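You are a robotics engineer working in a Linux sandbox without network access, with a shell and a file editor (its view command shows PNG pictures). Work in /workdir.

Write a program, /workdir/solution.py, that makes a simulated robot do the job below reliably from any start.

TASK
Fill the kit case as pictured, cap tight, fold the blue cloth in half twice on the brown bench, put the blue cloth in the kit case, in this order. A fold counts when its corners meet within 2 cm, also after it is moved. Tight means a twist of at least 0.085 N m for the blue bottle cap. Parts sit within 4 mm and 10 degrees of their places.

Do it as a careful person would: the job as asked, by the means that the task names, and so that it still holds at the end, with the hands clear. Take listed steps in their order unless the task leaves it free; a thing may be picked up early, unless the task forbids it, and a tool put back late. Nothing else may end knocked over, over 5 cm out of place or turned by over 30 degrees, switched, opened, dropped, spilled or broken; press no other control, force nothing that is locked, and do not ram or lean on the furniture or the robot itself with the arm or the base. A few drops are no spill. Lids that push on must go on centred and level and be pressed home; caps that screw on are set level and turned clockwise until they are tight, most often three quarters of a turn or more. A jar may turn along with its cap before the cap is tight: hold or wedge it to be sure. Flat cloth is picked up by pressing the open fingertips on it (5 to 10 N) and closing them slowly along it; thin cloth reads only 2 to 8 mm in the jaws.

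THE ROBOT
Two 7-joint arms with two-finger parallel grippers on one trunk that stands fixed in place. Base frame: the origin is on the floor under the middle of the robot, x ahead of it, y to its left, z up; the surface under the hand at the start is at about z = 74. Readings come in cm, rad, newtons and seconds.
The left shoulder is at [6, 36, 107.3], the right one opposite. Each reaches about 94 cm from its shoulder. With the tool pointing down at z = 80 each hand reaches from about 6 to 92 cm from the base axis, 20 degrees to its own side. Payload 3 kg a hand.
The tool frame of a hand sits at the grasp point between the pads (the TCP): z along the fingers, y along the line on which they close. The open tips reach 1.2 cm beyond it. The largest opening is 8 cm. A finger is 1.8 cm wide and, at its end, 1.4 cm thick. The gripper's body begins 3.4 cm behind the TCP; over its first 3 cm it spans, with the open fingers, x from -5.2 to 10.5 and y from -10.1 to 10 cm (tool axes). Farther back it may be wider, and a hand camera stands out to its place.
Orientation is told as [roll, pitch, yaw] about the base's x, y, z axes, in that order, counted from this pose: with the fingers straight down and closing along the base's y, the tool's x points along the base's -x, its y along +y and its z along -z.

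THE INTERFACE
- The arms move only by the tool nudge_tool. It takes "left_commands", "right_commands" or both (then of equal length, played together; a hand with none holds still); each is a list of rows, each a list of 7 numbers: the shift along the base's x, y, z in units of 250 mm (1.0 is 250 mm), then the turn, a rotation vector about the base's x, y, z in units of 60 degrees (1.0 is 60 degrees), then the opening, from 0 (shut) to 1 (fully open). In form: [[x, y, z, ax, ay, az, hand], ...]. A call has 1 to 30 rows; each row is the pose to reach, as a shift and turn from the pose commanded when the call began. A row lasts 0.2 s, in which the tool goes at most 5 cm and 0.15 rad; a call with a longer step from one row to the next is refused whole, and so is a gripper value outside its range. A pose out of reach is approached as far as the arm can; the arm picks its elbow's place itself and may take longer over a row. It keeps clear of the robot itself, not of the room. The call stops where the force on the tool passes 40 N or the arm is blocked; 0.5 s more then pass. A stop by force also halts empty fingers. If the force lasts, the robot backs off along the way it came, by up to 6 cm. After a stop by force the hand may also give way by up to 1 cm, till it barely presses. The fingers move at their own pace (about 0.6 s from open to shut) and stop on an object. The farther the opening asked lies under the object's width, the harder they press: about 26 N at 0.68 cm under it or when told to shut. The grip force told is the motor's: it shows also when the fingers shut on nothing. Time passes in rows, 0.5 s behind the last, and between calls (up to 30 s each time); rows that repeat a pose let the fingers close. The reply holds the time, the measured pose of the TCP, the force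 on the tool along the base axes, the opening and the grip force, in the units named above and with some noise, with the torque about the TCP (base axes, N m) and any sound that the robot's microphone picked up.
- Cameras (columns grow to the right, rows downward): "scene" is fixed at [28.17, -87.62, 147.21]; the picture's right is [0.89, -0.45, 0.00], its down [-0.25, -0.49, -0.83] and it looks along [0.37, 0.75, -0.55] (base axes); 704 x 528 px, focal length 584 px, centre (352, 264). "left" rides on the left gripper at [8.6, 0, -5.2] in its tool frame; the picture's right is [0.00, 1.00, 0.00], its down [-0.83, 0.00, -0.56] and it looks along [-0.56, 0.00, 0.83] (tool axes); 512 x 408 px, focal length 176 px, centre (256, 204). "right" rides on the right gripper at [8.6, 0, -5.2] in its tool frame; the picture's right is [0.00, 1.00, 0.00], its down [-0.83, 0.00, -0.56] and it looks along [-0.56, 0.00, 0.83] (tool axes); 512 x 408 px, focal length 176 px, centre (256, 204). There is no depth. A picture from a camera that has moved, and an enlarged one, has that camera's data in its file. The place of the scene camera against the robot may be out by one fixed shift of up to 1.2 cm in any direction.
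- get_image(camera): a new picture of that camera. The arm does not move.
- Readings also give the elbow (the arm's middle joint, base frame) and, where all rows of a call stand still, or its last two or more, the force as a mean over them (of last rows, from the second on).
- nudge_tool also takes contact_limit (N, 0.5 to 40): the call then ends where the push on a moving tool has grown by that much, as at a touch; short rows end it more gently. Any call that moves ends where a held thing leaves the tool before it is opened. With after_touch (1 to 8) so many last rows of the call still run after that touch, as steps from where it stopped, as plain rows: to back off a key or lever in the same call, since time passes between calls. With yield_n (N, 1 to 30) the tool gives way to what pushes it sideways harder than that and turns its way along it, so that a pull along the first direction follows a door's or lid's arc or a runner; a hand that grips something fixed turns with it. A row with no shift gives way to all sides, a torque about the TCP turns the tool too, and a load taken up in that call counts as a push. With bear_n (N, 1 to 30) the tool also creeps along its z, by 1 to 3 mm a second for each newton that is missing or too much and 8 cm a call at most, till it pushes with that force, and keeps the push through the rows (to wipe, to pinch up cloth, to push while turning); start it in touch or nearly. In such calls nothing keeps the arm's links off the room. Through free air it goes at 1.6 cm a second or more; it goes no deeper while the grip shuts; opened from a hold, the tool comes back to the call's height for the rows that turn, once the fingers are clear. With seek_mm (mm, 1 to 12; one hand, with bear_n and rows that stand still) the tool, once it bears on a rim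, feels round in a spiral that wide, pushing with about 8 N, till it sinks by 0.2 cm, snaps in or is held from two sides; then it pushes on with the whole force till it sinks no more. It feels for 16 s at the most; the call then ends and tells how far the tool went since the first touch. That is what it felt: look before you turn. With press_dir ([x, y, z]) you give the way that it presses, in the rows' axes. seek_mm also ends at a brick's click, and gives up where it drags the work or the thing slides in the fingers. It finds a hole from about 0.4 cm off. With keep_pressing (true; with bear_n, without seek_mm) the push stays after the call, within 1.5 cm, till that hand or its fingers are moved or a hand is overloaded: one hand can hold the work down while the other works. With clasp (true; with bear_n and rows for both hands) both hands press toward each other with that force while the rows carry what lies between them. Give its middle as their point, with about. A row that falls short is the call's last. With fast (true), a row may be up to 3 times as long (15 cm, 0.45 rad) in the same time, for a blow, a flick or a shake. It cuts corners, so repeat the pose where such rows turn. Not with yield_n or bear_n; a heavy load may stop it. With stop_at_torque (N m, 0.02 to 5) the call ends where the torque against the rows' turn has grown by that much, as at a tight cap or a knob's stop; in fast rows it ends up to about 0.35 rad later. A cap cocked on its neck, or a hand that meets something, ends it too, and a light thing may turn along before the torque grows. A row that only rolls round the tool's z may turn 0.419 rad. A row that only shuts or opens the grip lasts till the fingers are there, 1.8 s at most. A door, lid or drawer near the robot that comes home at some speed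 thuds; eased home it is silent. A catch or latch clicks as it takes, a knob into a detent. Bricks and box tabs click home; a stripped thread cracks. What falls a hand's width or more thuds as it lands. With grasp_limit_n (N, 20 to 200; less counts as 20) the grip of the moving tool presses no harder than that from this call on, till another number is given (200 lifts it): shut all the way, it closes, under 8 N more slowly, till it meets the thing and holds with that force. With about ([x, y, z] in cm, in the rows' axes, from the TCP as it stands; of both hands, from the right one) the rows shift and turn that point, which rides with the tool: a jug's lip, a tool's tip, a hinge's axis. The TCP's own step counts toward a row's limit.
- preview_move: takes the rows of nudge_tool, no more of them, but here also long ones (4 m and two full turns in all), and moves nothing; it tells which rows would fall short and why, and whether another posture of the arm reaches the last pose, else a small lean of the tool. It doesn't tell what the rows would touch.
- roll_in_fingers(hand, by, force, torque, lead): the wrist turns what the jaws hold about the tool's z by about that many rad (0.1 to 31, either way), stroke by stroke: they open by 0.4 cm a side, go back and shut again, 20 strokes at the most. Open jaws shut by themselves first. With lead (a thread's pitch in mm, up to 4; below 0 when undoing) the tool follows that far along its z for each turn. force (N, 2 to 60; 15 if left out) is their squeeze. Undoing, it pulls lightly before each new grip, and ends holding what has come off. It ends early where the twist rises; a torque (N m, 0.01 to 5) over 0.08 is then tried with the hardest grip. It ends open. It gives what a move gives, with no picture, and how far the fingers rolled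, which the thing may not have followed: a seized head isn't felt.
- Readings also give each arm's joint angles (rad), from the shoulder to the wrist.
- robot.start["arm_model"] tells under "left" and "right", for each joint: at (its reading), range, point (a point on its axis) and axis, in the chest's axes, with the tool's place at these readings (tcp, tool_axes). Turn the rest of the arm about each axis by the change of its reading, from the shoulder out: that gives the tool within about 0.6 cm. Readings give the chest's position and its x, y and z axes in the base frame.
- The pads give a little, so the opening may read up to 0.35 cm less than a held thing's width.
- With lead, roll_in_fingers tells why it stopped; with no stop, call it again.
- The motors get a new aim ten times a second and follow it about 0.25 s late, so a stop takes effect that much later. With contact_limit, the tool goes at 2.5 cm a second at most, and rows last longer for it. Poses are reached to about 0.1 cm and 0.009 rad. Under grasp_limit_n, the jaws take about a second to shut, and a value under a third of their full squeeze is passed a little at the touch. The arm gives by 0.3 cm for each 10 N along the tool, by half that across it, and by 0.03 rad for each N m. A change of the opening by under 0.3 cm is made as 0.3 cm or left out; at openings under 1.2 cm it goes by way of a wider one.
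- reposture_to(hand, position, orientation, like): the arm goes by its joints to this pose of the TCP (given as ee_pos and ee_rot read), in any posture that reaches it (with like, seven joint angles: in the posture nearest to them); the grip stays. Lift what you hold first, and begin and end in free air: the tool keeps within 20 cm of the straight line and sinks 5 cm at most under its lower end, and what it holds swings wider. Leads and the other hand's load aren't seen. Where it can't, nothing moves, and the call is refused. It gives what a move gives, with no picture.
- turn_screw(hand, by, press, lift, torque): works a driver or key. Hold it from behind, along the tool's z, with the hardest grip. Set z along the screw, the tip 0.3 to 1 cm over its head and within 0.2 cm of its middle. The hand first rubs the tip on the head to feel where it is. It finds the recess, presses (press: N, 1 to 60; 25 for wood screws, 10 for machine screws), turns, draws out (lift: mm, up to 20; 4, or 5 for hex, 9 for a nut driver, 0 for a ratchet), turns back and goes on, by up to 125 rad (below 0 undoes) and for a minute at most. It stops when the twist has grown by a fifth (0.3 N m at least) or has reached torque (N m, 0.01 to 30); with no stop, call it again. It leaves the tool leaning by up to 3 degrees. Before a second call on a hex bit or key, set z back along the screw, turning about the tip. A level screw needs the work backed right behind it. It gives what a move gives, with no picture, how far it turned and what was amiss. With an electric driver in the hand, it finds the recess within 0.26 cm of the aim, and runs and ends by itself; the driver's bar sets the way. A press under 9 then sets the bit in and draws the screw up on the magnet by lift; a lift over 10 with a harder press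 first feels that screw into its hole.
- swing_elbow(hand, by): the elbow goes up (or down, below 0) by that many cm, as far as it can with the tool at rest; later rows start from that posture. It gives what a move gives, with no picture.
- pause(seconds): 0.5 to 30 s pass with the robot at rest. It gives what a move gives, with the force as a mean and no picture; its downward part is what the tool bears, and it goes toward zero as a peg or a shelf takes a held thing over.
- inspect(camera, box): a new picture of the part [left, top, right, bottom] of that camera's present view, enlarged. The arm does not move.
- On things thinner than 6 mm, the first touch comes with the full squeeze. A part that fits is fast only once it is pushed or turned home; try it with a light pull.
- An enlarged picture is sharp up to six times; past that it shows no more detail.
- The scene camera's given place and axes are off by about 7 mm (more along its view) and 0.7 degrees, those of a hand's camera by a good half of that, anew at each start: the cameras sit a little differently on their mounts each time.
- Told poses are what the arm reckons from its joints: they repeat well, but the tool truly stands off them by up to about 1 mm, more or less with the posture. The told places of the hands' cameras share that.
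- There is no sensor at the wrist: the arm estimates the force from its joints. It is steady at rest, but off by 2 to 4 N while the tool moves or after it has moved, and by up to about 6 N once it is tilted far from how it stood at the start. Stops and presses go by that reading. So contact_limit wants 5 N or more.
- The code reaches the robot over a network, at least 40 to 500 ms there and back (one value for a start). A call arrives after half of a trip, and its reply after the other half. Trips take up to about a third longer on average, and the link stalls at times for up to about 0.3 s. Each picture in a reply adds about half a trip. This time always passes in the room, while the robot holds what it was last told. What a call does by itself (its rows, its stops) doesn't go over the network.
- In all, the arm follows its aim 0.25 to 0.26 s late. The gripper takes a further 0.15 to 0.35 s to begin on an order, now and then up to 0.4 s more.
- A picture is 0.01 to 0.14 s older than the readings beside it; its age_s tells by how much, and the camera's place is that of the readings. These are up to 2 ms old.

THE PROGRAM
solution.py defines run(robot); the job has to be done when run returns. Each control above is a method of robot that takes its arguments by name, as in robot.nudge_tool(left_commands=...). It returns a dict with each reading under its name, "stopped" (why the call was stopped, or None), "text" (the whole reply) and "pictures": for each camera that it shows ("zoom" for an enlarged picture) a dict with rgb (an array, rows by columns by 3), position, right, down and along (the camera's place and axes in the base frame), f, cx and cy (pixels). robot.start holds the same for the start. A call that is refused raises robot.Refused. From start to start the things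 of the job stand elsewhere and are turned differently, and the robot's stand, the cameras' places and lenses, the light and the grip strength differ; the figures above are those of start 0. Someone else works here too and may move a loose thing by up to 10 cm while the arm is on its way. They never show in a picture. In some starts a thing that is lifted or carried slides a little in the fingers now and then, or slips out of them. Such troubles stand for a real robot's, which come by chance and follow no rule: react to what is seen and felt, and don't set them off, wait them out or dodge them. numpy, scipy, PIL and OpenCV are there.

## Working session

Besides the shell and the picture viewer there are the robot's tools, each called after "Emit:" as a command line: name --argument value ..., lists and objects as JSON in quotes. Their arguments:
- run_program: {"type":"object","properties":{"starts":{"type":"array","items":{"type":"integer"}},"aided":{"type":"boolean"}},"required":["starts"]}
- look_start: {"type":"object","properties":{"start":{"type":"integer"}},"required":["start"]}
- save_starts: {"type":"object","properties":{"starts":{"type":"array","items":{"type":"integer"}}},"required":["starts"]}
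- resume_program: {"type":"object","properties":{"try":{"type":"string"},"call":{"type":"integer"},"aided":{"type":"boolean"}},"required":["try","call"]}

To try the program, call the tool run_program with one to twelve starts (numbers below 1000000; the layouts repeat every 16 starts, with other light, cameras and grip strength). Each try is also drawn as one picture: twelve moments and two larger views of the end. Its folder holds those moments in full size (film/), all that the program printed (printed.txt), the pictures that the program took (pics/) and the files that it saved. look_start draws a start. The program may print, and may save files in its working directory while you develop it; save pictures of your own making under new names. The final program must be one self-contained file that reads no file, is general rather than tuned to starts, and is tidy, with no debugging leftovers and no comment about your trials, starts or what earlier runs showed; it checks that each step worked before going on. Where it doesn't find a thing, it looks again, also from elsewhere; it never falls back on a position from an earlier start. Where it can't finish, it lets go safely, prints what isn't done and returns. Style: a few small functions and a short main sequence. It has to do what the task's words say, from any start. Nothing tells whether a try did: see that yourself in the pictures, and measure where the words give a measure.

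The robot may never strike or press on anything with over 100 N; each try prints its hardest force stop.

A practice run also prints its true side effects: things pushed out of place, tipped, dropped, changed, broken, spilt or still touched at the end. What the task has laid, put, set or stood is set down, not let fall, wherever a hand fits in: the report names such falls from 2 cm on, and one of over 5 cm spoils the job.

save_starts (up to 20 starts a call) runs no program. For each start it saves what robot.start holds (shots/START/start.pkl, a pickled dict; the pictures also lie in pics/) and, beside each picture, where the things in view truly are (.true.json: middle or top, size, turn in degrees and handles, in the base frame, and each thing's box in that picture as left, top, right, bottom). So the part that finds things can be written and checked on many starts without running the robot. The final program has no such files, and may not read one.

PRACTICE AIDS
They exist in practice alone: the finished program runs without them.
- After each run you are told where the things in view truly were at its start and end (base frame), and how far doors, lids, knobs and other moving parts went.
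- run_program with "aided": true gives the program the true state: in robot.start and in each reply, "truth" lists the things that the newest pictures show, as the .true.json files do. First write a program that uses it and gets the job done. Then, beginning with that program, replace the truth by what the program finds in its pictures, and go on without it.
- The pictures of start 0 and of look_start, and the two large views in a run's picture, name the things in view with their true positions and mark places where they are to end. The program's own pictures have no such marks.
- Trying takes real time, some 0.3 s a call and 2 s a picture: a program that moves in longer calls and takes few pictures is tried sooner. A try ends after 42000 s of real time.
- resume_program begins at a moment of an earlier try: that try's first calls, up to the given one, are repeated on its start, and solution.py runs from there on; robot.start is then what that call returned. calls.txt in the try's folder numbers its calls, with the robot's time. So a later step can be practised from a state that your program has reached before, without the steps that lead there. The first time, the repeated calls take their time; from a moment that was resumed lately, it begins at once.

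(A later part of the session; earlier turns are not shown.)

```bash
cd /workdir; cat src/c_rig.py
```

```text
# ---------------------------------------------------------------- the robot

LENS, LENS_AXES = (8.6, 0, -5.2), np.array([(0, 1, 0), (-0.83, 0, -0.56), (-0.56, 0, 0.83)])  # hand camera, in tool axes


class Rig:
    """Moves the hands to poses in the base frame and takes pictures with their cameras."""

    def __init__(self, robot):
        self.robot, self.state = robot, robot.start
        self.aim = {hand: (*self.pose(hand), 8.0) for hand in SIDE}
        self.sounds = ""
        self.mount = {hand: np.zeros(6) for hand in SIDE}
        self.grey = {hand: neutral(robot.start["pictures"][hand]["rgb"]) for hand in SIDE}

    def pose(self, hand):
        turn = Rotation.from_euler("xyz", self.state[hand + "_ee_rot"]) * facing(0)
        return np.array(self.state[hand + "_ee_pos"]), turn

    def yaw(self, hand):
        """The hand's yaw, within the turn that its wrist has."""
        least = azimuth(hand, self.aim[hand][0]) - 135
        return least + (bearing(self.aim[hand][1].apply(Y)) - 90 - least) % 360

    def width(self, hand):
        return self.state[hand + "_width"]

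    def sync(self, hand):
        """Take the measured pose as the commanded one; true while the hand presses on nothing."""
        self.aim[hand] = (*self.pose(hand), self.aim[hand][2])

    def move(self, paths, step=4.5, turn=0.14, rows=1, hold=0, **options):
        """Lead each hand through its (position, rotation, opening) points; None keeps a value. Tells of a stop."""
        tracks = {hand: [self.aim[hand]] for hand in paths}
        for points in zip(*paths.values()):
            legs = [(t[-1], [a if b is None else b for a, b in zip(t[-1], point)])
                    for t, point in zip(tracks.values(), points)]
            count = int(np.ceil(max(max(rows, np.linalg.norm(b[0] - a[0]) / step, (b[1] * a[1].inv()).magnitude() / turn)
                                    for a, b in legs)))
            for track, (a, b) in zip(tracks.values(), legs):
                swing = (b[1] * a[1].inv()).as_rotvec()
                track += [(a[0] + k * (b[0] - a[0]), Rotation.from_rotvec(k * swing) * a[1], a[2] + k * (b[2] - a[2]))
                          for k in np.arange(1, count + 1) / count]
        tracks = {hand: track[1:] + track[-1:] * hold for hand, track in tracks.items()}
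        for first in range(0, max(map(len, tracks.values())), 30):
            stopped = self.play({hand: track[first:first + 30] for hand, track in tracks.items()}, options)
            if stopped:
                return stopped
        return ""

    def play(self, tracks, options):
        commands = {}
        for hand, track in tracks.items():
            origin, turned, _ = self.aim[hand]
            commands[hand + "_commands"] = [
                np.r_[(p - origin) / 25, (r * turned.inv()).as_rotvec() * 3 / np.pi, np.clip(o / 8, 0, 1)].tolist()
                for p, r, o in track]
            self.aim[hand] = track[-1]
        self.state = self.robot.nudge_tool(**commands, **options)
        self.sounds += "".join(line for line in self.state["text"].splitlines() if line.startswith("heard"))
        short = "out of reach" in self.state["text"] and any(np.linalg.norm(self.pose(h)[0] - self.aim[h][0]) > 0.7 for h in tracks)
        if self.state["stopped"] or "out of reach" in self.state["text"]:
            for hand in tracks:
                self.sync(hand)
        return self.state["stopped"] or ("out of reach" if short else "")

    def go(self, hand, position=None, rotation=None, opening=None, **options):
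        return self.move({hand: [(position, rotation, opening)]}, **options)

    def travel(self, hand, position, yaw, opening=None):
        """Through free air: up first, then across, then down."""
        self.sync(hand)
        start = self.aim[hand][0]
        high = max(start[2], position[2])
        self.move({hand: [(at(start, max(start[2], min(high, HOVER))), None, None),
                          (within_reach(hand, at((start + position) / 2, high)), facing((self.yaw(hand) + yaw) / 2), None),
                          (at(position, max(position[2], min(high, HOVER + 4))), facing(yaw), opening),
                          (position, None, None)]}, step=3.5)

    def settle(self, hand, position, rotation):
        """Take out what the last move left of the way to this pose."""
        for _ in range(4):
            self.sync(hand)
            error = self.aim[hand][0] - position + 4 * (self.aim[hand][1].apply(Z) - rotation.apply(Z))
            if np.linalg.norm(error) < 0.035 or self.go(hand, position, rotation, step=1):
                break

    def withdraw(self):
        """Open the fingers a little and lift both hands clear."""
        for hand in SIDE:
            self.sync(hand)
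            position = self.aim[hand][0]
            if position[2] < HOVER:
                self.go(hand, opening=min(8, self.width(hand) + 1.5))
                self.go(hand, at(position, HOVER), step=2)

    def wandered(self, hand):
        return abs(self.state[hand + "_joint angles"][2]) > 0.5

    def choose(self, hand):
        """Leave the bench to this hand."""
        for each in SIDE:
            if each != hand or self.wandered(each):
                self.park(each)

    def park(self, hand):
        """Take the hand out of the other's way, and bring its elbow back up if it has wandered."""
        rest = at(shoulder(hand) + 38 * X + 23 * SIDE[hand] * Y, 100)
        if gap(rest, self.aim[hand][0]) > 1:
            self.travel(hand, rest, 0, 8)
        if self.wandered(hand):
            turn = np.radians(azimuth(hand, rest))
            with suppress(self.robot.Refused):
                self.state = self.robot.reposture_to(hand=hand, position=rest.tolist(), orientation=[0, 0, 0],
                                                     like=[turn, -0.2, 0, 2.5, 0, 0.85, turn])
            self.sync(hand)

    def look(self, hand, target=None, half=7.0):
        """An enlarged picture: around the target, or else of all that lies short of the fingers."""
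        box = [96, 0, 416, 255]
        if target is not None:
            position, rotation = self.pose(hand)
            ray = LENS_AXES @ (rotation.inv().apply(target - position) - LENS) - self.mount[hand][:3]
            u, v, w = self.robot.start["pictures"][hand]["f"] * at(ray, half) / max(ray[2], 5)
            w = np.clip(w, 43, 255)
            u, v = np.clip(256 + u, w, 512 - w), np.clip(204 + v, 0.797 * w, 408 - 0.797 * w)
            box = [int(u - w), int(v - 0.797 * w), int(u + w), int(v + 0.797 * w)]
        return View(self.robot.inspect(camera=hand, box=box)["pictures"]["zoom"], self.grey[hand], self.mount[hand])

    def calibrate(self, hand, name, place, stations):
        """Find how the hand's camera really sits by looking at one thing from stations (yaw, ahead, height)."""
        seen = []
        for yaw, ahead, z in stations:
            yaw = max(yaw, azimuth(hand, place) - 100)
            self.travel(hand, within_reach(hand, at(place + ahead * way(yaw), z)), yaw, 8)
            seen.append(spot(self.look(hand, None if name == "foam" else place + 2 * Z), name, place))
        seen = [s for s in seen if s and not s.lying]
        mount, misfit = solve_mount(name, seen) if len(seen) > 2 else (None, np.inf)
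        if misfit < 0.15:
            self.mount[hand] = mount
        return misfit < 0.15 and len(seen) > 3
```

```bash
cd /workdir; head -c 29000 src/d_kit.py
```

```text
# ---------------------------------------------------------------- finding the parts

PARTS = ("bottle", "cap", "pot", "lid", "brush")
HOLES = {"bottle": (6.5, 1.83), "pot": (-0.5, 2.0), "brush": (-7.0, 0.59)}  # place along the foam strip, radius
# Of each packed part: its hole, and a height over the case's floor at which a colour then shows.
PACKED = {"bottle": ("bottle", 7.2, "white"), "cap": ("bottle", 7.4, "navy"), "pot": ("pot", 4.3, "red"),
          "lid": ("pot", 4.6, "white"), "brush": ("brush", 3.0, "wood")}
REACH = 76.0      # from the shoulder, with the fingers down
LOW = 1.68        # least height of a slanting tool over the bench
MOUTHS = {"bottle": (4.49, 1.72, 0, "white"), "pot": (4.37, 1.7, 0, None)}  # the clearest edge of each in its hole
FEELERS = sorted(((0.07 * i, 0.09 * j) for i in range(-6, 7) for j in (0, 1, -1) if not j or abs(i) < 3),
                 key=lambda feeler: np.hypot(feeler[0], 2.5 * feeler[1]))


def clearance(name):
    """So high a part is carried that it drags on nothing, however far it slides in the fingers."""
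    return max(THINGS[name].height - THINGS[name].grip + TIP + 0.4, 1.9)


def box_gap(points, centre, yaw, back, front, half):
    """Signed distances from a rectangle that stands at centre and is turned by yaw."""
    along, across = (points - centre) @ way(yaw), (points - centre) @ way(yaw + 90)
    out = np.array([np.maximum(-back - along, along - front), abs(across) - half])
    return np.linalg.norm(np.maximum(out, 0), axis=0) + np.minimum(out.max(0), 0)


class Bench:
    """What has been seen on the bench."""

    def __init__(self, rig):
        self.rig = rig
        self.foam = None                 # latest sighting of the case's foam strip
        self.loose = dict.fromkeys(PARTS)  # places of the parts that are not yet in the case
        self.stand = None                # place of the brush's block
        self.blocked = []                # (place, yaw) with which the hand met something
        self.tall = np.empty((0, 3))     # points covered by the leaflet and other big pale things
        self.bare = np.empty((0, 3))     # points with bare bench all around

    def find_case(self):
        for x, y in ((46, -32), (62, -32), (32, -32), (46, -12), (46, -50), (54, -25)):
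            self.rig.travel("right", at((x, y), 104), 0, 8)
            self.foam = spot(self.rig.look("right"), "foam")
            if self.foam:
                return
        raise Failed("the kit case is not in sight")

    def measure_case(self):
        """Look at the foam strip from straight above."""
        self.rig.choose("right")
        for _ in range(4):
            before = self.foam
            self.rig.travel("right", at(before.place + 8 * way(before.yaw), 92), before.yaw, 8)
            self.foam = spot(self.rig.look("right"), "foam", before.place)
            if not self.foam:
                self.find_case()
            elif gap(self.foam.place, before.place) < 1:
                return
        raise Failed("the holes in the case cannot be made out")

    def hole(self, name):
        """The middle of the part's hole, on the case's floor."""
        return at(self.foam.place + HOLES[name][0] * way(self.foam.yaw + 90), FLOOR)

    def packed(self):
        return {name: self.hole(name) for name in HOLES if name not in self.loose}

    def level(self, name, place):
        """The height of what a loose part rests on at this place: the foam, the case's floor, its block or the bench."""
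        for back, height in ((3, BENCH + THINGS["foam"].height), (23.7, FLOOR)):
            if box_gap(place, self.foam.place, self.foam.yaw, back, 3, 10.3) < 0:
                return height
        return BENCH + 0.5 * (name == "brush" and self.stand is not None and gap(place, self.stand) < 2)

    def shows_packed(self, name):
        (hole, height, colour), view = PACKED[name], self.foam.view
        return np.mean(view.sample(view.masks[colour], self.hole(hole) + lathe((height, 0.3))) == 1) > 0.6

    def survey(self, hand, x, y):
        """Look down from a point given relative to the foam strip, and note what is there."""
        self.rig.travel(hand, within_reach(hand, at(self.foam.place + (x, y, 0), 104)), 0, 8)
        view, found = self.rig.look(hand), {}
        for name in self.loose:
            taken = [*found.values(), *self.packed().values()]
            fresh = [s for level in (BENCH, FLOOR, BENCH + THINGS["foam"].height)[:1 + 2 * (y < 20)] for s in sightings(view, name, level)
                     if self.level(None, s.place) == level and all(gap(s.place, p) > 2.5 for p in taken)]
            if fresh:
                found[name] = min(fresh, key=lambda s: s.error).place
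        self.loose.update(found)
        if hand == "left":
            grid = np.stack(np.meshgrid(np.arange(15, 100.0), np.arange(-10, 70.0), BENCH, indexing="ij"), -1)[:, :, 0]
            pale = cv2.medianBlur(np.uint8(view.sample(view.masks["pale"], grid) == 1), 5)
            brown = np.uint8(view.sample(view.brown, grid) == 1)
            self.tall = np.r_[self.tall, grid[cv2.morphologyEx(pale, cv2.MORPH_OPEN, np.ones((9, 9))) > 0]]
            self.bare = np.r_[self.bare, grid[cv2.erode(brown, np.ones((7, 7)), borderValue=0) > 0]]
        return found

    def search(self, name):
        for hand, x, y in (("left", -12, 58), ("left", 6, 58), ("left", -19, 42), ("left", -5, 36), ("left", -3, 72),
                           ("left", 14, 48), ("right", -14, 28), ("right", -12, 0), ("right", 2, 14), ("right", 2, -12)):
            self.rig.choose(hand)
            if name in self.survey(hand, x, y):
                return self.loose[name]
        raise Failed(f"the {name} is not in sight")

    def obstacles(self, name):
        """(points, radius, height) of everything but the named part."""
        things = [(p, THINGS[k].width / 2, THINGS[k].height + 0.5) for k, p in {**self.loose, **self.packed()}.items()
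                  if k != name and p is not None]
        case = posed(np.array([(x, y, 0.0) for x in np.linspace(-22, 1.5, 9) for y in np.linspace(-9, 9, 7)]),
                     self.foam.place, self.foam.yaw)
        return things + [(self.stand, 3.2, 2.5), (case, 2.3, RIM - BENCH), (self.tall, 0, 30)]

    def room(self, name, place, yaw):
        """The least gap between a hand that holds the part here and the things around."""
        thing, gaps = THINGS[name], [2.5]
        for points, radius, height in self.obstacles(name):
            boxes = [(1.2, 1.2, thing.width / 2 + 3.4)] * (height > thing.grip - 1.5)
            boxes += [(3.5, 3.5, 10.1), (10.5, 0, 3)] * (height > thing.grip + 3)
            gaps += [np.min(box_gap(points, place, yaw, *box), initial=9) - radius for box in boxes]
        return min(gaps)

    def best_yaw(self, hand, name, place):
        liked = azimuth(hand, place) + 20
        return max(liked + np.arange(-105, 121, 15), key=lambda yaw: self.room(name, place, yaw) - abs(yaw - liked) / 200
                   - 3 * sum(gap(p, place) < 2 and abs(y - yaw) < 20 for p, y in self.blocked))

    def free_place(self, name, hands, margin, reach=REACH):
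        """A bare spot that these hands reach, if possible with this margin to things and to the bench's edge."""
        spots = np.unique(self.bare, axis=0)
        if not len(spots):
            raise Failed(f"there is no room to set the {name} down")
        free = [cdist(spots, np.atleast_2d(points)).min(1, initial=99) - radius for points, radius, _ in self.obstacles(name)]
        merit = np.min(free, 0).clip(max=margin) + 0.2 * (spots[:, 0] - spots[:, 0].min()).clip(max=9)
        for hand in hands:
            away = np.linalg.norm((spots - shoulder(hand))[:, :2], axis=1)
            merit -= 5 * (away - reach + 1).clip(0) + (REACH + 29 - reach - away).clip(0) + away / 100
        return spots[merit.argmax()]

    def route(self, name, start, goal, yaws, free):
        """A way for the carried part's foot, as points and yaws: around other things rather than over them."""
        thing, routes, obstacles = THINGS[name], [], self.obstacles(name)[:-1]
        count, front = 3 + int(gap(start, goal) / 2 + abs(yaws[1] - yaws[0]) / 60), self.foam.place[0] - 24
        yaws, along = np.linspace(*yaws, count), np.linspace(0, 1, count)
        for share, aside in product((0.2, 0.4), (0, 5, -5, 10, -10, 15, -15)):
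            points = start + np.outer(along, goal - start)
            points += np.outer(np.interp(along, (0, share, 1), (0, aside, 0)), way(bearing(goal - start) + 90))
            heights = np.full(count, free)
            for (k, point), (others, radius, height) in product(enumerate(points), obstacles):
                for box, need in (((3.5, 3.5, thing.width / 2 + 3), height + (free if height <= 3 else 1.9)),
                                  ((5, 5, 12), height - thing.grip - 2.4), ((12, 0, 5), height - thing.grip - 2.4)):
                    if need > heights[k] and box_gap(others, point, yaws[k], *box).min() < radius:
                        heights[k] = need
            astray = abs(points[:, 0] - points[:, 0].clip(min(front, start[0], goal[0]), max(start[0], goal[0]))).max()
            points[:, 2] = [BENCH + (heights - 1.5 * abs(np.arange(count) - k)).max() for k in range(count)]
            routes.append((points[:, 2].sum() + 0.3 * abs(aside) + 50 * astray, points))
        return [points for _, points in sorted(routes, key=lambda route: route[0])], yaws

    def locate(self, hand, name):
        """Hover over the part and measure it; gives the sighting and the yaw to take it with, or None."""
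        place, yaw = self.loose[name], self.best_yaw(hand, name, self.loose[name])
        middle, swings = place + 0.6 * THINGS[name].height * Z, [0, -70, 70]
        for _ in range(6):
            least = azimuth(hand, place) - 90
            ahead = 3 * way(yaw) * (cdist([place], self.tall).min(initial=99) > 14)
            self.rig.travel(hand, within_reach(hand, at(middle + ahead, HOVER)), np.clip(yaw + swings[0], least, least + 240), 8)
            view = self.rig.look(hand, middle, 12 if swings[0] else 8)
            seen = spot(view, name, place, self.level(name, place))
            if not seen:
                swings.pop(0)
                if swings:
                    continue
                break
            self.loose[name], place, before = seen.place, seen.place, middle
            middle = place + 0.6 * THINGS[name].height * (way(seen.yaw) if seen.lying else Z)
            yaw = least + (seen.yaw - least) % 180 if seen.lying else self.best_yaw(hand, name, place)
            if gap(middle, before) < 1.5:
                on_cloth = np.mean(view.sample(view.masks["blue"], place + lathe((0, 3))) == 1) > 0.4
                return seen._replace(place=place + 0.15 * on_cloth * Z), yaw
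        self.loose[name] = None
        return None


# ---------------------------------------------------------------- handling the parts

def keep(rig, hand, name):
    if not 0.4 * THINGS[name].width < rig.width(hand) < THINGS[name].width + 0.45 or "left the tool" in (rig.state["stopped"] or ""):
        raise Slipped(f"the {name} is not in the fingers")


def lower(rig, hand, z):
    """Go straight down to z or till something is touched; gives the height reached."""
    rig.go(hand, at(rig.aim[hand][0], z), step=0.25, contact_limit=6)
    return rig.pose(hand)[0][2]


def grasp(bench, hand, name, seen, yaw):
    """Shut the fingers on the part; gives its foot relative to the tool, in tool axes."""
    rig, thing = bench.rig, THINGS[name]
    goal = seen.place + (thing.grip * way(seen.yaw) + max(thing.width / 2, 1.35) * Z if seen.lying else thing.grip * Z)
    rig.travel(hand, at(goal, HOVER - 2), yaw, thing.width + 2)
    if rig.go(hand, goal + 0.2 * Z, contact_limit=8):
        bench.blocked.append((seen.place, yaw))
        raise Slipped(f"the hand cannot get at the {name}")
    rig.settle(hand, goal, facing(yaw))
    rig.go(hand, opening=0)
    keep(rig, hand, name)
    position, rotation = rig.pose(hand)
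    return rotation.inv().apply(seen.place - position) * (1, 0, 1)


def carry(bench, hand, name, foot, place, yaw, free):
    """Carry the held part, with this much free under it, till its foot is over the place."""
    rig, goal = bench.rig, place - facing(yaw).apply(foot) + free * Z
    start = rig.aim[hand][0]
    routes, yaws = bench.route(name, start, goal, (rig.yaw(hand), yaw), free)
    reached = [gap(p, shoulder(hand)) for p in (start, goal)]
    points = min(routes, key=lambda route: not all(min(32, *reached) - 0.1 < gap(p, shoulder(hand)) < max(REACH, *reached) + 0.1 for p in route))
    points = points + foot[2] * Z
    lift = [(p, None, 0) for p in (start + 0.4 * Z, at(start, max(points[0, 2], start[2] + 0.4)))]
    stopped = rig.move({hand: lift + [(p, facing(y), 0) for p, y in zip(points[1:], yaws[1:])]}, step=2.6)
    keep(rig, hand, name)
    if "force" in stopped:
        raise Slipped(f"the way of the {name} is blocked")
    rig.settle(hand, goal, facing(yaw))
    keep(rig, hand, name)


def check_hold(rig, hand, name, foot):
    """Look at the held part; gives the picture, the way from the tool to the part's foot, and its tilt if it shows."""
    position, rotation = rig.pose(hand)
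    view = rig.look(hand, position - Z, 8)
    seen, tilt = see_held(view, name, position, position + rotation.apply(foot))
    return view, seen - position, tilt


def unload(rig, hand):
    """Draw back from a press till the hand barely touches."""
    rig.go(hand, rig.aim[hand][0] + 0.033 * max(rig.state[hand + "_contact_force"][2], 0) * Z)
    rig.sync(hand)


def let_go(rig, hand, name):
    """Open gently, back out along the fingers and rise."""
    width = THINGS[name].width
    rig.move({hand: [(None, None, width + more) for more in (-0.2, 0.3, 0.8, 1.5, 2)]})
    rig.sync(hand)
    clear = rig.aim[hand][0] - 5 * rig.aim[hand][1].apply(Z)
    rig.move({hand: [(clear, None, None), (at(clear, HOVER), None, None)]}, step=2)


def set_down(bench, hand, name, foot):
    """Stand the held part on a free spot that both hands reach, righting it if it has swung in the fingers."""
    rig, place = bench.rig, bench.free_place(name, SIDE, 8)
    yaw = bench.best_yaw(hand, name, place)
    carry(bench, hand, name, foot, place, yaw, clearance(name))
    _, down, tilt = check_hold(rig, hand, name, foot)
    righting = pitch(way(yaw), np.clip(tilt, -25, 25) if tilt and abs(tilt) > 3.5 and name in HOLES else 0)
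    goal = place - righting.apply(down)
    rig.go(hand, goal + 0.8 * Z, righting * facing(yaw), step=1)
    lower(rig, hand, goal[2] - 0.3)
    keep(rig, hand, name)
    let_go(rig, hand, name)
    bench.loose[name] = place


def quarter_turn(rig, hand, name, grip, yaw, toward, rest):
    """Take the part aslant and swing it so that its side toward the yaw (1) or away from it (-1) comes up."""
    first, sweep = 51 if toward > 0 else -32, np.interp(rest, (LOW, 2.4), (83, 90))
    level, slant, swung = (pitch(way(yaw), angle) * facing(yaw) for angle in (0, first, first - toward * sweep))
    rig.go(hand, opening=THINGS[name].width + 0.8, rows=3, hold=1)
    rig.move({hand: [(rig.aim[hand][0] + 0.2 * Z, level, None), (grip + 0.2 * Z, level, None), (None, slant, None)]}, step=1)
    rig.settle(hand, grip, slant)
    rig.go(hand, opening=0)
    rig.move({hand: [(grip + Z, slant, 0), (at(grip, BENCH + rest + 1.2), level, 0), (None, swung, 0)]}, step=1.5)
    keep(rig, hand, name)
    rig.go(hand, at(grip, BENCH + max(rest - 0.4 * (rest > 3), LOW)), step=0.12, contact_limit=6)


def stand_up(bench, hand, name, seen, yaw):
    """Lay a fallen part in a clear spot and swing it upright, by way of its side if it is upside down."""
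    rig, thing = bench.rig, THINGS[name]
    place, below = bench.free_place(name, [hand], 14, reach=64), grasp(bench, hand, name, seen, yaw) * Z
    toward = np.sign(way(yaw) @ way(seen.yaw)) if seen.lying else 1
    yaw, axis = azimuth(hand, place) - 90, max(thing.width / 2, LOW)
    carry(bench, hand, name, below, place, yaw, 2.5)
    lower(rig, hand, BENCH + below[2])
    if not seen.lying:
        high = max(thing.height / 2, LOW)
        quarter_turn(rig, hand, name, place + high * Z, yaw, 1, max(thing.width / 2 + 0.2, LOW))
        place = place + (high - thing.height + thing.grip) * way(yaw)
    quarter_turn(rig, hand, name, place + axis * Z, yaw, toward, max(thing.grip, LOW))
    let_go(rig, hand, name)
    bench.loose[name] = place


def fetch(bench, name):
    """Get the part upright into the right hand; gives its foot in tool axes."""
    fallen = False
    for _ in range(8):
        place = bench.search(name) if bench.loose[name] is None else bench.loose[name]
        reach = REACH + 4 * (gap(place, shoulder("left")) < 31)
        use_left = gap(place, shoulder("right")) > reach or fallen and 31 < gap(place, shoulder("left")) < REACH - 6
        hand = "left" if use_left else "right"
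        bench.rig.choose(hand)
        seen, yaw = bench.locate(hand, name) or (None, None)
        if seen is None:
            continue
        askew = seen.lying or upside_down(name, seen)
        if askew and (use_left or fallen):
            stand_up(bench, hand, name, seen, yaw)
        elif use_left:
            set_down(bench, hand, name, grasp(bench, hand, name, seen, yaw))
        elif not askew and gap(seen.place, shoulder(hand)) < reach + 1:
            return grasp(bench, hand, name, seen, yaw)
        fallen = askew and not (use_left or fallen)
    raise Failed(f"the {name} could not be picked up")


def seat(bench, name, foot, base, edge, height, depth):
    """Set the held part into or onto the thing with this edge, feeling around at this height till it sinks by depth."""
    rig, yaw = bench.rig, bench.foam.yaw + 90
    carry(bench, "right", name, foot, base + height * Z, yaw, clearance(name))
    for feelers in (FEELERS[:7], FEELERS):
        view, down, tilt = check_hold(rig, "right", name, foot)
        base, clearly = see_seat(view, [edge], base)
        if tilt is None or abs(tilt) > (5 if name in HOLES else 12) or clearly < 0.25:
            break
        middle = base + height * Z - down
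        for along, across in feelers:
            point = middle + along * way(yaw) + across * way(yaw + 90) + 0.5 * Z
            if rig.go("right", point, facing(yaw), contact_limit=8):
                break
            rig.settle("right", point, facing(yaw))
            reached = lower(rig, "right", middle[2] - depth - 0.5)
            keep(rig, "right", name)
            if reached < middle[2] - 0.6 * depth:
                return True
            rig.go("right", point)
        rig.go("right", rig.aim["right"][0] + 1.5 * Z)
    return False


def insert(bench, name, foot):
    """Stand the bottle, the pot or the brush in its hole."""
    depth = BENCH + THINGS["foam"].height - FLOOR
    return seat(bench, name, foot, bench.hole(name), (depth, HOLES[name][1], 0, None), depth, depth)


def put_on(bench, name, foot, depth):
    """Set the cap on the bottle or the lid on the pot."""
    jar = PACKED[name][0]
    return seat(bench, name, foot, bench.hole(jar), MOUTHS[jar], THINGS[jar].height, depth)


def tight(rig):
    """Does the pressed cap resist a short turn with well over the twist asked for?"""
    return "torque" in rig.go("right", None, spin(Z, -6) * rig.aim["right"][1], rows=3, bear_n=22, stop_at_torque=0.13)


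def screw_on(bench, name, foot):
    """Turn the cap home in strokes, pressing down so that the bottle does not turn along."""
    rig = bench.rig
    if not put_on(bench, name, foot, 0.9):
        return False
    start = at(rig.pose("right")[0], FLOOR + THINGS["bottle"].height + 0.4)
    for stroke in range(7):
        if stroke:
            rig.move({"right": [(None, facing(yaw), 4) for yaw in (35, 140)]}, turn=0.145)
            rig.settle("right", start - min(0.15 * stroke, 0.4) * Z, facing(140))
            rig.go("right", opening=0)
        rig.move({"right": [(None, None, 0)] * 4 + [(None, facing(yaw), 0) for yaw in (35, -70)]}, turn=0.145, bear_n=20)
        keep(rig, "right", name)
        done = stroke >= 2 and tight(rig) and tight(rig)
        unload(rig, "right")
        if done:
            return True
        rig.go("right", opening=4)
    raise Failed("the cap is not tight")


def press_on(bench, name, foot):
    """Press the lid onto the pot till it clicks."""
    rig = bench.rig
    rig.sounds = ""
    if not put_on(bench, name, foot, 0.55):
        return False
    for force in (28, 30):
        if "snap" not in rig.sounds and "click" not in rig.sounds:
            rig.go("right", rows=12, bear_n=force)
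            unload(rig, "right")
    return "snap" in rig.sounds or "click" in rig.sounds


def retake(bench, name):
    """Take up a part that has come to its place by a slip, so as to set it properly."""
    jar = PACKED[name][0]
    place = bench.hole(jar) + (name != jar) * (THINGS[jar].height - THINGS[name].height / 2) * Z
    return grasp(bench, "right", name, Sighting(0, place, 0, False, None, None), bench.foam.yaw + 90)


def pack(bench, name, put_home):
    """Fetch a part and put it home; after a slip, find it again and start over."""
    take = fetch
    for _ in range(10):
        try:
            foot = take(bench, name)
            home = put_home(bench, name, foot)
            if home:
                let_go(bench.rig, "right", name)
                bench.loose[name] = None
            else:
                set_down(bench, "right", name, foot)
        except Slipped as trouble:
            print(f"Trying again: {trouble}.")
            bench.rig.withdraw()
            home, bench.loose[name] = False, None
        bench.measure_case()
        take = retake if bench.shows_packed(name) else fetch
        if home and take is retake:
            del bench.loose[name]
            return
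    raise Failed(f"the {name} is not in its place")


def look_around(rig):
    """Find the case and the parts, and true up both hand cameras on them."""
    bench = Bench(rig)
    rig.park("left")
    for _ in range(3):
        bench.find_case()
        if rig.calibrate("right", "foam", bench.foam.place, ((-90, 4, 100), (-90, 1, 90), (0, 8, 91), (90, 1, 90), (90, 4, 100))):
            break
    bench.measure_case()
    rig.park("right")
    for _ in range(3):
        bench.survey("left", 6, 58)
        if rig.calibrate("left", "pot", bench.search("pot"), ((-45, -3, 97), (-90, 1, 91), (0, -6, 91), (90, 1, 91), (0, 6, 91))):
            break
    bench.stand = bench.search("brush")
    for name in PARTS:
        if bench.loose[name] is None:
            bench.search(name)
    return bench


def fill_case(bench):
    for name, finish in zip(PARTS, (insert, screw_on, insert, press_on, insert)):
        pack(bench, name, finish)
```

```bash
cd /workdir; cat src/b_see.py
```

```text
# ---------------------------------------------------------------- seeing

RAYS = np.array([way(a)[:2] for a in range(0, 360, 15)]).T


def neutral(rgb):
    """What grey looks like to this camera: the gripper's body if it shows, else as reckoned from the bench's brown."""
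    body = np.log(np.median(rgb[-20:-4, 150:360], (0, 1)) + 2)
    tones = np.log(cv2.blur(np.float32(rgb[:255, 96:416]), (5, 5)) + 2).reshape(-1, 3)
    tones = tones[(tones @ (1, 0, -1) > 0.2) & (abs(tones @ (1, -2, 1) + 0.05) < 0.13)]
    warm = tones @ (1, 0, -1)
    reckoned = np.median(tones[abs(warm - np.percentile(warm, 75)) < 0.08], 0) + (0.28, 0.51, 0.76) if len(warm) > 999 else body
    return np.exp(body if np.ptp(body - reckoned) < 0.06 else reckoned)


class View:
    """One picture with its camera; colours are taken relative to grey."""

    def __init__(self, picture, grey, mount):
        self.f, self.centre = picture["f"], np.array([picture["cx"], picture["cy"]])
        self.told = np.array(picture["position"]), np.array([picture[k] for k in ("right", "down", "along")])
        self.remount(mount)
        rgb = (cv2.GaussianBlur(np.float32(picture["rgb"]), (0, 0), 0.9) + 2) / grey
        red, green, blue = np.moveaxis(np.log(rgb), 2, 0)
        self.warm, self.purple = red - blue, red + blue - 2 * green
        self.brown = (self.warm > 0.3) & (abs(self.purple) < 0.13)
        self.light = rgb[..., 1] / (np.median(rgb[self.brown, 1]) if self.brown.mean() > 0.05 else 0.55)
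        self.tone = np.log(self.light) + 0.5j * self.warm
        self.masks = self.classify()

    def remount(self, mount):
        """Apply a correction (shift, then turn in degrees) given in the camera's own axes."""
        self.eye = self.told[0] + mount[:3] @ self.told[1]
        self.axes = Rotation.from_rotvec(np.radians(mount[3:])).as_matrix() @ self.told[1]

    def pixel(self, points):
        local = (points - self.eye) @ self.axes.T
        return self.centre + self.f * local[..., :2] / np.maximum(local[..., 2:], 1e-3)

    def point(self, pixels, z):
        ray = (pixels - self.centre) / self.f @ self.axes[:2] + self.axes[2]
        return self.eye + ray * (z - self.eye[2]) / np.minimum(ray[..., 2:], -1e-3)

    def sample(self, layer, points):
        """The layer's values at these points; nan outside the picture."""
        u, v = np.moveaxis(np.floor(self.pixel(points)).astype(int), -1, 0)
        inside = (u >= 0) & (v >= 0) & (u < layer.shape[1]) & (v < layer.shape[0])
        return np.where(inside, layer[v * inside, u * inside], np.nan)

    def classify(self):
        warm, purple, light = self.warm, self.purple, self.light
        return {"white": (warm > -0.2) & (warm < 0.27) & (light > 0.9) & (purple < 0.07),
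                "black": (warm > -0.3) & (warm < 0.22) & (light < 1.15),
                "slate": (warm > -0.25) & (warm + 0.2 * light < 0.21),
                "navy": (warm < -0.05) & (purple > 0.04) & (light < 1.1),
                "blue": (warm < -0.15) & (purple > -0.3),
                "pale": (warm > -0.25) & (warm < np.where(light > 1.4, 0.45, 0.25)),
                "wood": warm > 0.35,
                "orange": (warm > 0.64) & (purple < 0.15),
                "red": (warm > 0.05) & ((purple > 0.22) | (purple > 0.07) & (light > 1.3))}

    def outlines(self, colour):
        """The convex outline of each patch of this colour, as evenly spaced pixels."""
        size = 3 + 2 * int((0.3 if colour == "slate" else 0.1) * self.f / (self.eye[2] - BENCH))
        disc = cv2.getStructuringElement(cv2.MORPH_ELLIPSE, (size, size))
        mask = np.uint8(self.masks[colour])
        mask = cv2.morphologyEx(mask, cv2.MORPH_CLOSE if colour == "red" else cv2.MORPH_OPEN, disc)
        for contour in cv2.findContours(mask, cv2.RETR_LIST, cv2.CHAIN_APPROX_SIMPLE)[0]:
            if cv2.contourArea(contour, oriented=True) < -15:
                hull = cv2.convexHull(contour)[:, 0] + 0.5
                run = np.cumsum(np.linalg.norm(hull - np.roll(hull, 1, 0), axis=1))
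                even = np.linspace(0, run[-1], 80, endpoint=False)
                yield np.stack([np.interp(even, run, c, period=run[-1]) for c in hull.T], 1)

    def grain(self, points):
        """The size of a pixel at these points, in cm."""
        return (points.mean(0) - self.eye) @ self.axes[2] / self.f

    def excess(self, outline, points):
        """How far the outline reaches beyond the points' silhouette, in each direction."""
        return ((outline @ RAYS).max(0) - (self.pixel(points) @ RAYS).max(0)) * self.grain(points)

    def misfit(self, outline, points):
        """How far each point of the outline lies outside the points' silhouette."""
        pixels = self.pixel(points)
        hull = pixels[cv2.convexHull(np.float32(pixels), returnPoints=False)[:, 0]]
        normals = (np.roll(hull, -1, 0) - hull) @ [[0, -1], [1, 0]]
        normals /= np.linalg.norm(normals, axis=1, keepdims=True) + 1e-12
        return (outline @ normals.T - (hull * normals).sum(1)).max(1) * self.grain(points)


# place: the middle of the foot, on the surface; yaw: for a lying part, the way from its foot to its top.
Sighting = namedtuple("Sighting", "error place yaw lying view outline")


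def posed(points, place, yaw, lying=False):
    if lying:
        points = spin(Y, 90).apply(points) + points[:, 0].max() * Z
    return spin(Z, yaw).apply(points) + place


def fit(view, name, outline, level=BENCH, heading=None):
    """The pose that best explains the outline: upright, or lying along the heading."""
    shape, lying, yaw = THINGS[name].shape, heading is not None, heading or 0
    middle = posed(shape, level * Z, yaw, lying).mean(0)
    flat = view.point(outline, middle[2])
    start = at((flat.min(0) + flat.max(0)) / 2 - middle, level)
    if abs(view.excess(outline, posed(shape, start, yaw, lying)).mean()) > 0.15 * THINGS[name].width + 0.2:
        return None
    best = least_squares(lambda p: np.r_[view.misfit(outline, posed(shape, at(p, level), yaw + p[2], lying)),
                                         p[2] * (1 if name in TAILS else 0.002)], at(start, 0), loss="soft_l1", f_scale=0.05)
    return Sighting(np.percentile(abs(best.fun), 70), at(best.x, level), yaw + best.x[2], lying, view, outline)


def headings(view, name, outline, level):
    """The ways in which a fallen part with this outline may point."""
    if name not in TAILS:
        return range(0, 360, 60)
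    shape, ways = THINGS[name].shape, np.array([way(a) for a in range(0, 360, 2)])
    head = view.point(outline.mean(0), level + shape[:, 0].max())
    votes = np.mean([np.mean([view.sample(view.masks[colour], head + (z - shape[:, 2].mean()) * ways) == 1 for z in heights], 0)
                     for colour, heights in TAILS[name]], 0)
    return [bearing(ways[votes > 0.7].sum(0))] if votes.max() > 0.7 else []


def plausible(name, seen):
    """Does the outline fit, has it bench or cloth around it, and is a blue label there only on the bottle?"""
    view, thing = seen.view, THINGS[name]
    distance = np.linalg.norm(seen.place - view.eye)
    if seen.error > 0.06 + 0.004 * distance + 0.04 * thing.shape[:, 1].max() or distance > 65:
        return False
    middle = seen.outline.mean(0)
    if name == "brush" and view.sample(view.masks["black"], view.point(middle, BENCH)) != 1:
        return False
    if name == "foam" or seen.lying and name in TAILS:
        return True
    if seen.place[2] > BENCH and name not in TAILS:
        return seen.error < 0.04 + 0.002 * distance
    label = view.sample(view.masks["blue"], seen.place + lathe((2, 1.6), (3, 1.6))) == 1
    spokes = seen.outline - middle
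    ring = view.point(seen.outline + spokes * (0.1 + 2.5 / np.linalg.norm(spokes, axis=1, keepdims=True)), BENCH)
    ground = view.sample(view.brown | (view.warm < -0.3) & (view.purple < 0.12), ring) == 1
    return ground.mean() > 0.45 and label.mean() > 0.1 if name == "bottle" else ground.mean() > 0.7


def sightings(view, name, level=BENCH):
    """For each patch that may be the thing, its likeliest pose."""
    for outline in view.outlines(THINGS[name].colour):
        fits = [fit(view, name, outline, level)]
        if name in TAILS or name != "foam" and not (fits[0] and fits[0].error < 0.04):
            fits += [fit(view, name, outline, level, heading) for heading in headings(view, name, outline, level)]
        fits = [seen for seen in fits if seen and plausible(name, seen)]
        if fits:
            yield min(fits, key=lambda seen: seen.error + 0.03 * seen.lying)


def upside_down(name, seen):
    """Upright, the cap and the lid show a plain top and the pot shows its pale polish."""
    view, thing = seen.view, THINGS[name]
    rings = [np.median(view.sample(view.light, seen.place + lathe((thing.height, k * thing.width)))) for k in (0.1, 0.3, 0.4, 0.45)]
    return not seen.lying and name not in TAILS and (min(rings) > 0.75 * max(rings)) == (name == "pot")


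def spot(view, name, near=None, level=BENCH):
    """The best sighting of the thing in this view, or None."""
    return min(sightings(view, name, level), default=None,
               key=lambda seen: seen.error + (0 if near is None else 0.02 * gap(seen.place, near)))


def lattice(a, b):
    return np.array([i * a + j * b for i in range(-6, 7) for j in range(-6, 7)])


def match(view, edges, pivot, offsets, tilts=(0,)):
    """Of these offsets of a body's foot from the pivot, and tilts about it toward the camera, where its edges show best."""
    toward, scores = bearing(view.eye - pivot), np.zeros((len(tilts), len(offsets)))
    for score, tilt in zip(scores, tilts):
        turn = pitch(way(toward), tilt)
        for height, radius, side, colour in edges:
            spokes = turn.apply([way(toward + side + a) for a in range(-72, 73, 8)])
            arcs = pivot + turn.apply(offsets + height * Z)[:, None] + radius * spokes
            step = sum(np.sign(d) * view.sample(view.tone, arcs + d * spokes) for d in (-0.1, -0.06, -0.02, 0.02, 0.06, 0.1)) / 3
            within, beyond = (view.sample(view.masks[colour], arcs + d * spokes) == 1 if colour else 1 for d in (-0.2, 0.2))
            score += (np.nan_to_num(np.tanh(2 * abs(step))) * (0.3 + 0.7 * within) + 0.3 * (within > beyond)).mean(1) / len(edges)
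        score -= min(abs(tilt), 15) / 300
    i, j = np.unravel_index(scores.argmax(), scores.shape)
    return offsets[j], tilts[i], scores.max()


def see_seat(view, edges, place):
    """Where the upright thing with these edges stands near the place, and how clearly it shows."""
    for step in (0.08, 0.015):
        offset, _, score = match(view, edges, place, lattice(step * X, step * Y))
        place = place + offset
    return place, score


def see_held(view, name, grip, foot):
    """Where the foot of the held part is, and how far the part has swung in the fingers toward the camera."""
    toward, edges, most = unit(at(view.eye - grip, 0)), EDGES[name], 10 if name == "brush" else 45
    offset, tilt, _ = match(view, edges, grip, foot - grip - np.outer(np.arange(-0.5, 3.5, 0.08), Z), range(-most, most + 1))
    offset, tilt, score = match(view, edges, grip, offset + lattice(0.02 * Z, 0.025 * np.cross(Z, toward)), tilt + np.linspace(-2, 2, 13))
    if score < 0.3:
        return foot, None
    seen = grip + pitch(toward, tilt).apply(offset)
    return view.point(view.pixel(seen), foot[2]) if abs(seen[2] - foot[2]) < 0.3 else seen, tilt


def solve_mount(name, seen):
    """The camera correction that makes several sightings of one thing agree, and what misfit is left."""
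    def residuals(p):
        mount, place, yaw, stretch, blur = p[:6], at(p[6:8], BENCH), p[8], p[9:11], p[11]
        points = posed(THINGS[name].shape * (1 + at(stretch, 0)), place, yaw)
        for s in seen:
            s.view.remount(mount)
        misfits = [s.view.misfit(s.outline, points) + blur * s.view.grain(points) for s in seen]
        return np.r_[np.concatenate(misfits), 0.08 * mount, yaw / 100, 2 * stretch]
    start = np.r_[np.zeros(6), seen[0].place[:2], seen[0].yaw, np.zeros(3)]
    best = least_squares(residuals, start, loss="soft_l1", f_scale=0.03)
    return best.x[:6], np.percentile(abs(best.fun), 85)
```

```bash
cd /workdir; cat dev/dbg.py dev/dbc.py dev/u.py dev/full.py dev/kit.py; cat dev/c1.sh dev/c.sh dev/k.sh dev/pp.py dev/sub.py; ls runs | tail -15; ls runs/$(ls runs | tail -1)
```

```text
import os, builtins, functools
_log = open('log.txt', 'w'); TRUTH = {}; RIG = []
import re; VAR = int((re.findall(r'start(\d+)', os.getcwd()) or [0])[-1])//16
np.set_printoptions(precision=2, suppress=True, linewidth=200)
def print(*a): builtins.print('%.0f' % RIG[0].state['clock'] if RIG else '', *a, file=_log, flush=True)
def _note(r):
    for t in r.get('truth') or []:
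        if 'centre' in t and t['name'] != 'brush block': TRUTH[t['name'].split()[-1]] = t
class Spy:
    def __init__(s, robot): s.r = robot; s.start = robot.start; s.Refused = robot.Refused; s.n = 0; _note(robot.start)
    def __getattr__(s, name):
        def call(**kw):
            r = getattr(s.r, name)(**kw); _note(r); s.n += 1
            st = r.get('stopped') or ''
            if st and 'as much as was asked' not in st and 'torque grew' not in st: print('STOP #%d' % s.n, st[:130])
            for l in r['text'].split('\n'):
                if l.startswith('heard') or 'out of reach' in l or 'seek_mm' in kw and ('felt' in l or 'sank' in l or 'seek' in l): print('  #%d' % s.n, l[:170])
            return r
        return call
_init = Rig.__init__
def _i(s, robot): _init(s, Spy(robot)); RIG.append(s)
Rig.__init__ = _i
def wrap(owner, name, after=None, before=None):
    f = getattr(owner, name) if owner else globals()[name]
    def g(*a, **k):
        if before: before(*a)
        r = f(*a, **k)
        if after: after(r, *a)
        return r
    setattr(owner, name, g) if owner else globals().__setitem__(name, g)
def terr(n, p): return (p[:2]-TRUTH[n]['centre'][:2]) if n in TRUTH else p[:2]
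def tstate(n): return '%s %s tilt %s yaw %s' % (n, TRUTH[n]['centre'], TRUTH[n]['tilt'], TRUTH[n]['yaw']) if n in TRUTH else n
HELD = {}
wrap(Rig, 'calibrate', lambda r, s, h, *a: r or print('CAL FAILED', h))
wrap(Bench, 'search', lambda r, s, n: TRUTH and np.abs(terr(n, r)).max() > 1 and print('search #%d' % s.rig.robot.n, n, terr(n, r)))
wrap(Bench, 'locate', lambda r, s, h, n: print('locate #%d' % s.rig.robot.n, h, n, *(('NONE', tstate(n)) if r is None else (terr(n, r[0].place), int(r[1]), 'LYING %.0f' % r[0].yaw if r[0].lying else ''))))
def _hold(r, rig, h, n, foot):
    p, R = rig.pose(h); d = R.inv().apply(r[1]) - foot
    if r[2] is None or abs(r[2]) > 3.5 or abs(d).max() > 0.25: print('  HOLD #%d' % rig.robot.n, n, d, r[2], *(('true', R.inv().apply(TRUTH[n]['centre']-p)+THINGS[n].height/2*Z-foot, TRUTH[n]['tilt']) if TRUTH else ()))
wrap(None, 'check_hold', _hold)
LOWS = []; SEEN = []
wrap(None, 'lower', lambda r, *a: LOWS.append(r))
wrap(None, 'see_seat', lambda r, v, e, p: SEEN.append('%s %.2f' % ((r[0]-p)[:2], r[1])))
wrap(None, 'seat', lambda r, b, n, *a: print('  seat' if r and len(LOWS) < 4 else '  SEAT', n, r, len(LOWS), np.array(LOWS[-3:]), SEEN[-1]), lambda *a: LOWS.clear())
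wrap(None, 'tight', lambda r, rig: r or print('  tight', r, rig.pose('right')[0]))
wrap(Bench, 'shows_packed', lambda r, s, n: r or print('  NOT PACKED', tstate(n)))
def _j(r, s, h):
    j = np.array(s.state[h + '_joint angles'])
    if max(abs(j[2]), abs(j[4])) > 0.7 and not np.allclose(HELD.get(h, 0), j, atol=.25): print('  JOINTS #%d' % s.robot.n, h, j); HELD[h] = j


def OC(): return np.array(TRUTH['cloth']['own_corners'])
def S2(tag, r=None):
    if 'cloth' not in TRUTH: return print(tag, r and r.size.round(1))
    t = TRUTH['cloth']; c = OC()[[3, 0, 1, 2]]; d = c[1:]-c[0]
    print(tag, 'x', *['%4.1f' % v for v in d[:, 0]], ' y', *['%4.1f' % v for v in d[:, 1]], ' z', *['%3.1f' % v for v in d[:, 2]], 'top %.1f' % (t['top_z']-74), r and r.size.round(1), 'SP %.1f' % cdist(c, c).max())
wrap(None, 'pinch', lambda r, rig, h, *a: print('  shut #%d' % rig.robot.n, h, rig.width(h)))
wrap(None, 'unjam', lambda r, rig, h, t: WJ[-1] > t and print('  shut #%d UNJAM' % rig.robot.n, 'u%s' % rig.width(h)), lambda rig, h, t: WJ.append(rig.width(h))); WJ = []
def _sv(r, b, near, size, h):
    if h == 0.3: print('f1err', *((OC()[0]-OC()[3]).round(1), (OC()[1]-OC()[2]).round(1)) if TRUTH else (), r.size.round(1))
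    if h > 0.4: S2('case ' if h > 0.8 else 'fold2', r)
wrap(None, 'survey_cloth', _sv)
wrap(None, 'keep_cloth', None, lambda rig, *h: (rig.state['stopped'] or min(map(rig.width, h)) < 0.15) and print('keep #%d' % rig.robot.n, [rig.width(k) for k in h]))

def HOOK(rig, ends, foot, half):
    c = OC(); HELD['c'] = c; mm = lambda a: ' '.join('%d' % round(10 * x) for x in a)
    print('LAY', mm(ends[0][:2] - foot[:2] - (0, 15.15)), mm(ends[1][:2] - foot[:2] + (0, 15.15))); HELD['s'] = 'half %.1f laid %s | %s seen %s | %s held %s | %s' % (half, mm((c[3] - foot)[:3] - (0, 15, 0)), mm((c[2] - foot)[:3] + (0, 15, 0)), mm((ends[0] - c[3])[:2]), mm((ends[1] - c[2])[:2]), mm(c[0] - rig.pose('left')[0]), mm(c[1] - rig.pose('right')[0]))
def _f1(r, b, near, size, h):
    if h == 0.3:
        c = OC(); mm = lambda a: ' '.join('%d' % round(10 * x) for x in a)
        print('F1 L', mm(c[0] - c[3]), 'R', mm(c[1] - c[2]), 'size %.1f' % r.size[0], 'drag', mm((c - HELD['c'])[[3, 2], 0]), HELD['s'])
wrap(None, 'survey_cloth', _f1)

def _pk(r, b, h, near, aim, inward, rot, layers):
    if layers == 4: S2('pinched')
wrap(None, 'catch', _pk)

def run(robot):
    rig = Rig(robot)
    try:
        bench = look_around(rig); print('mount', rig.mount['right'].round(3).tolist(), 'grey', rig.grey['right'].round(2).tolist())
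        fill_case(bench); print('KIT DONE')
    except (Failed, robot.Refused) as e: print('FAILED', e)
    rig.withdraw()
cd /workdir; date; python3 dev/d2.py $1 | while read v s rest; do echo "$v $s $(grep F1 runs/$1_start$s/log.txt | cut -d' ' -f3-5,7-9) $rest"; done; grep -E "FAIL|STOP|Trying" runs/$1_*/log.txt | sed 's/runs.[0-9]*_start//; s/.log.txt:[0-9]*//; s/  */ /g' | cut -c1-110; grep -c LAY runs/$1_*/log.txt | grep -v ':1'
cd /workdir; date; python3 dev/d2.py $1 | cut -c1-200; grep -E "${2:-crease}|FAIL|STOP|Trying" runs/$1_*/log.txt | sed 's/runs.[0-9]*_start//; s/.log.txt:[0-9]*//; s/  */ /g' | cut -c1-130
cd /workdir; for d in $(ls -d runs/$1_* | sort -t t -k3 -n); do echo "== ${d##*start} seats $(grep -i '  seat' $d/log.txt | awk '{printf "%s ", $5}') shut $(grep '  shut' $d/log.txt | awk '{printf "%s ", $NF}')"; grep -vE '  shut|  seat|locate.*\] -?[0-9]* $' $d/log.txt | grep -E "${2:-.}" | cut -d' ' -f2- | cut -c1-${3:-140}; done
import sys,glob,cv2,numpy as np
W=int(sys.argv[1]); cols=1600//W; ims=[]
for a in sys.argv[2:]:
    r,k=a.split(':')
    d=glob.glob(f'/workdir/runs/{r.replace("_","_start")}')[0]
    for i in k.split(','):
        if i[0]=='f': f=sorted(glob.glob(d+'/film/*.png')+glob.glob(d+'/film/*.jpg'))[int(i[1:])]
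        else:
            calls=[l.split() for l in open(d+'/calls.txt')]; n=sum(1 for c in calls if int(c[0])<=int(i) and c[-1] in('inspect','get_image'))
            f=[f for f in sorted(glob.glob(d+'/pics/*.png'),key=lambda f:int(f.split('/')[-1].split('_')[0])) if '/000_' not in f][n-1]
        im=cv2.resize(cv2.imread(f),(W,W*4//5),interpolation=cv2.INTER_AREA); cv2.putText(im,r+':'+i,(3,14),0,.5,(0,255,255),1); ims.append(im)
cols=min(cols,len(ims))
while len(ims)%cols: ims.append(ims[0]*0)
cv2.imwrite('/workdir/tmp/a.png',np.vstack([np.hstack(ims[i:i+cols]) for i in range(0,len(ims),cols)]))
def sub(f, a, b):
    f='/workdir/'+f; s=open(f).read(); assert s.count(a)==1, (f, a, s.count(a)); open(f,'w').write(s.replace(a,b))
def between(f, a, b, new):
    f='/workdir/'+f; s=open(f).read(); i=s.index(a); j=s.index(b,i) if b else len(s); open(f,'w').write(s[:i]+new+s[j:])
153_start28
153_start29
153_start4
154_start0
154_start1
154_start10
154_start12
154_start13
154_start16
154_start17
154_start20
154_start26
154_start28
154_start29
154_start4
calls.txt
film
film.png
log.txt
pics
printed.txt
solution.py
```

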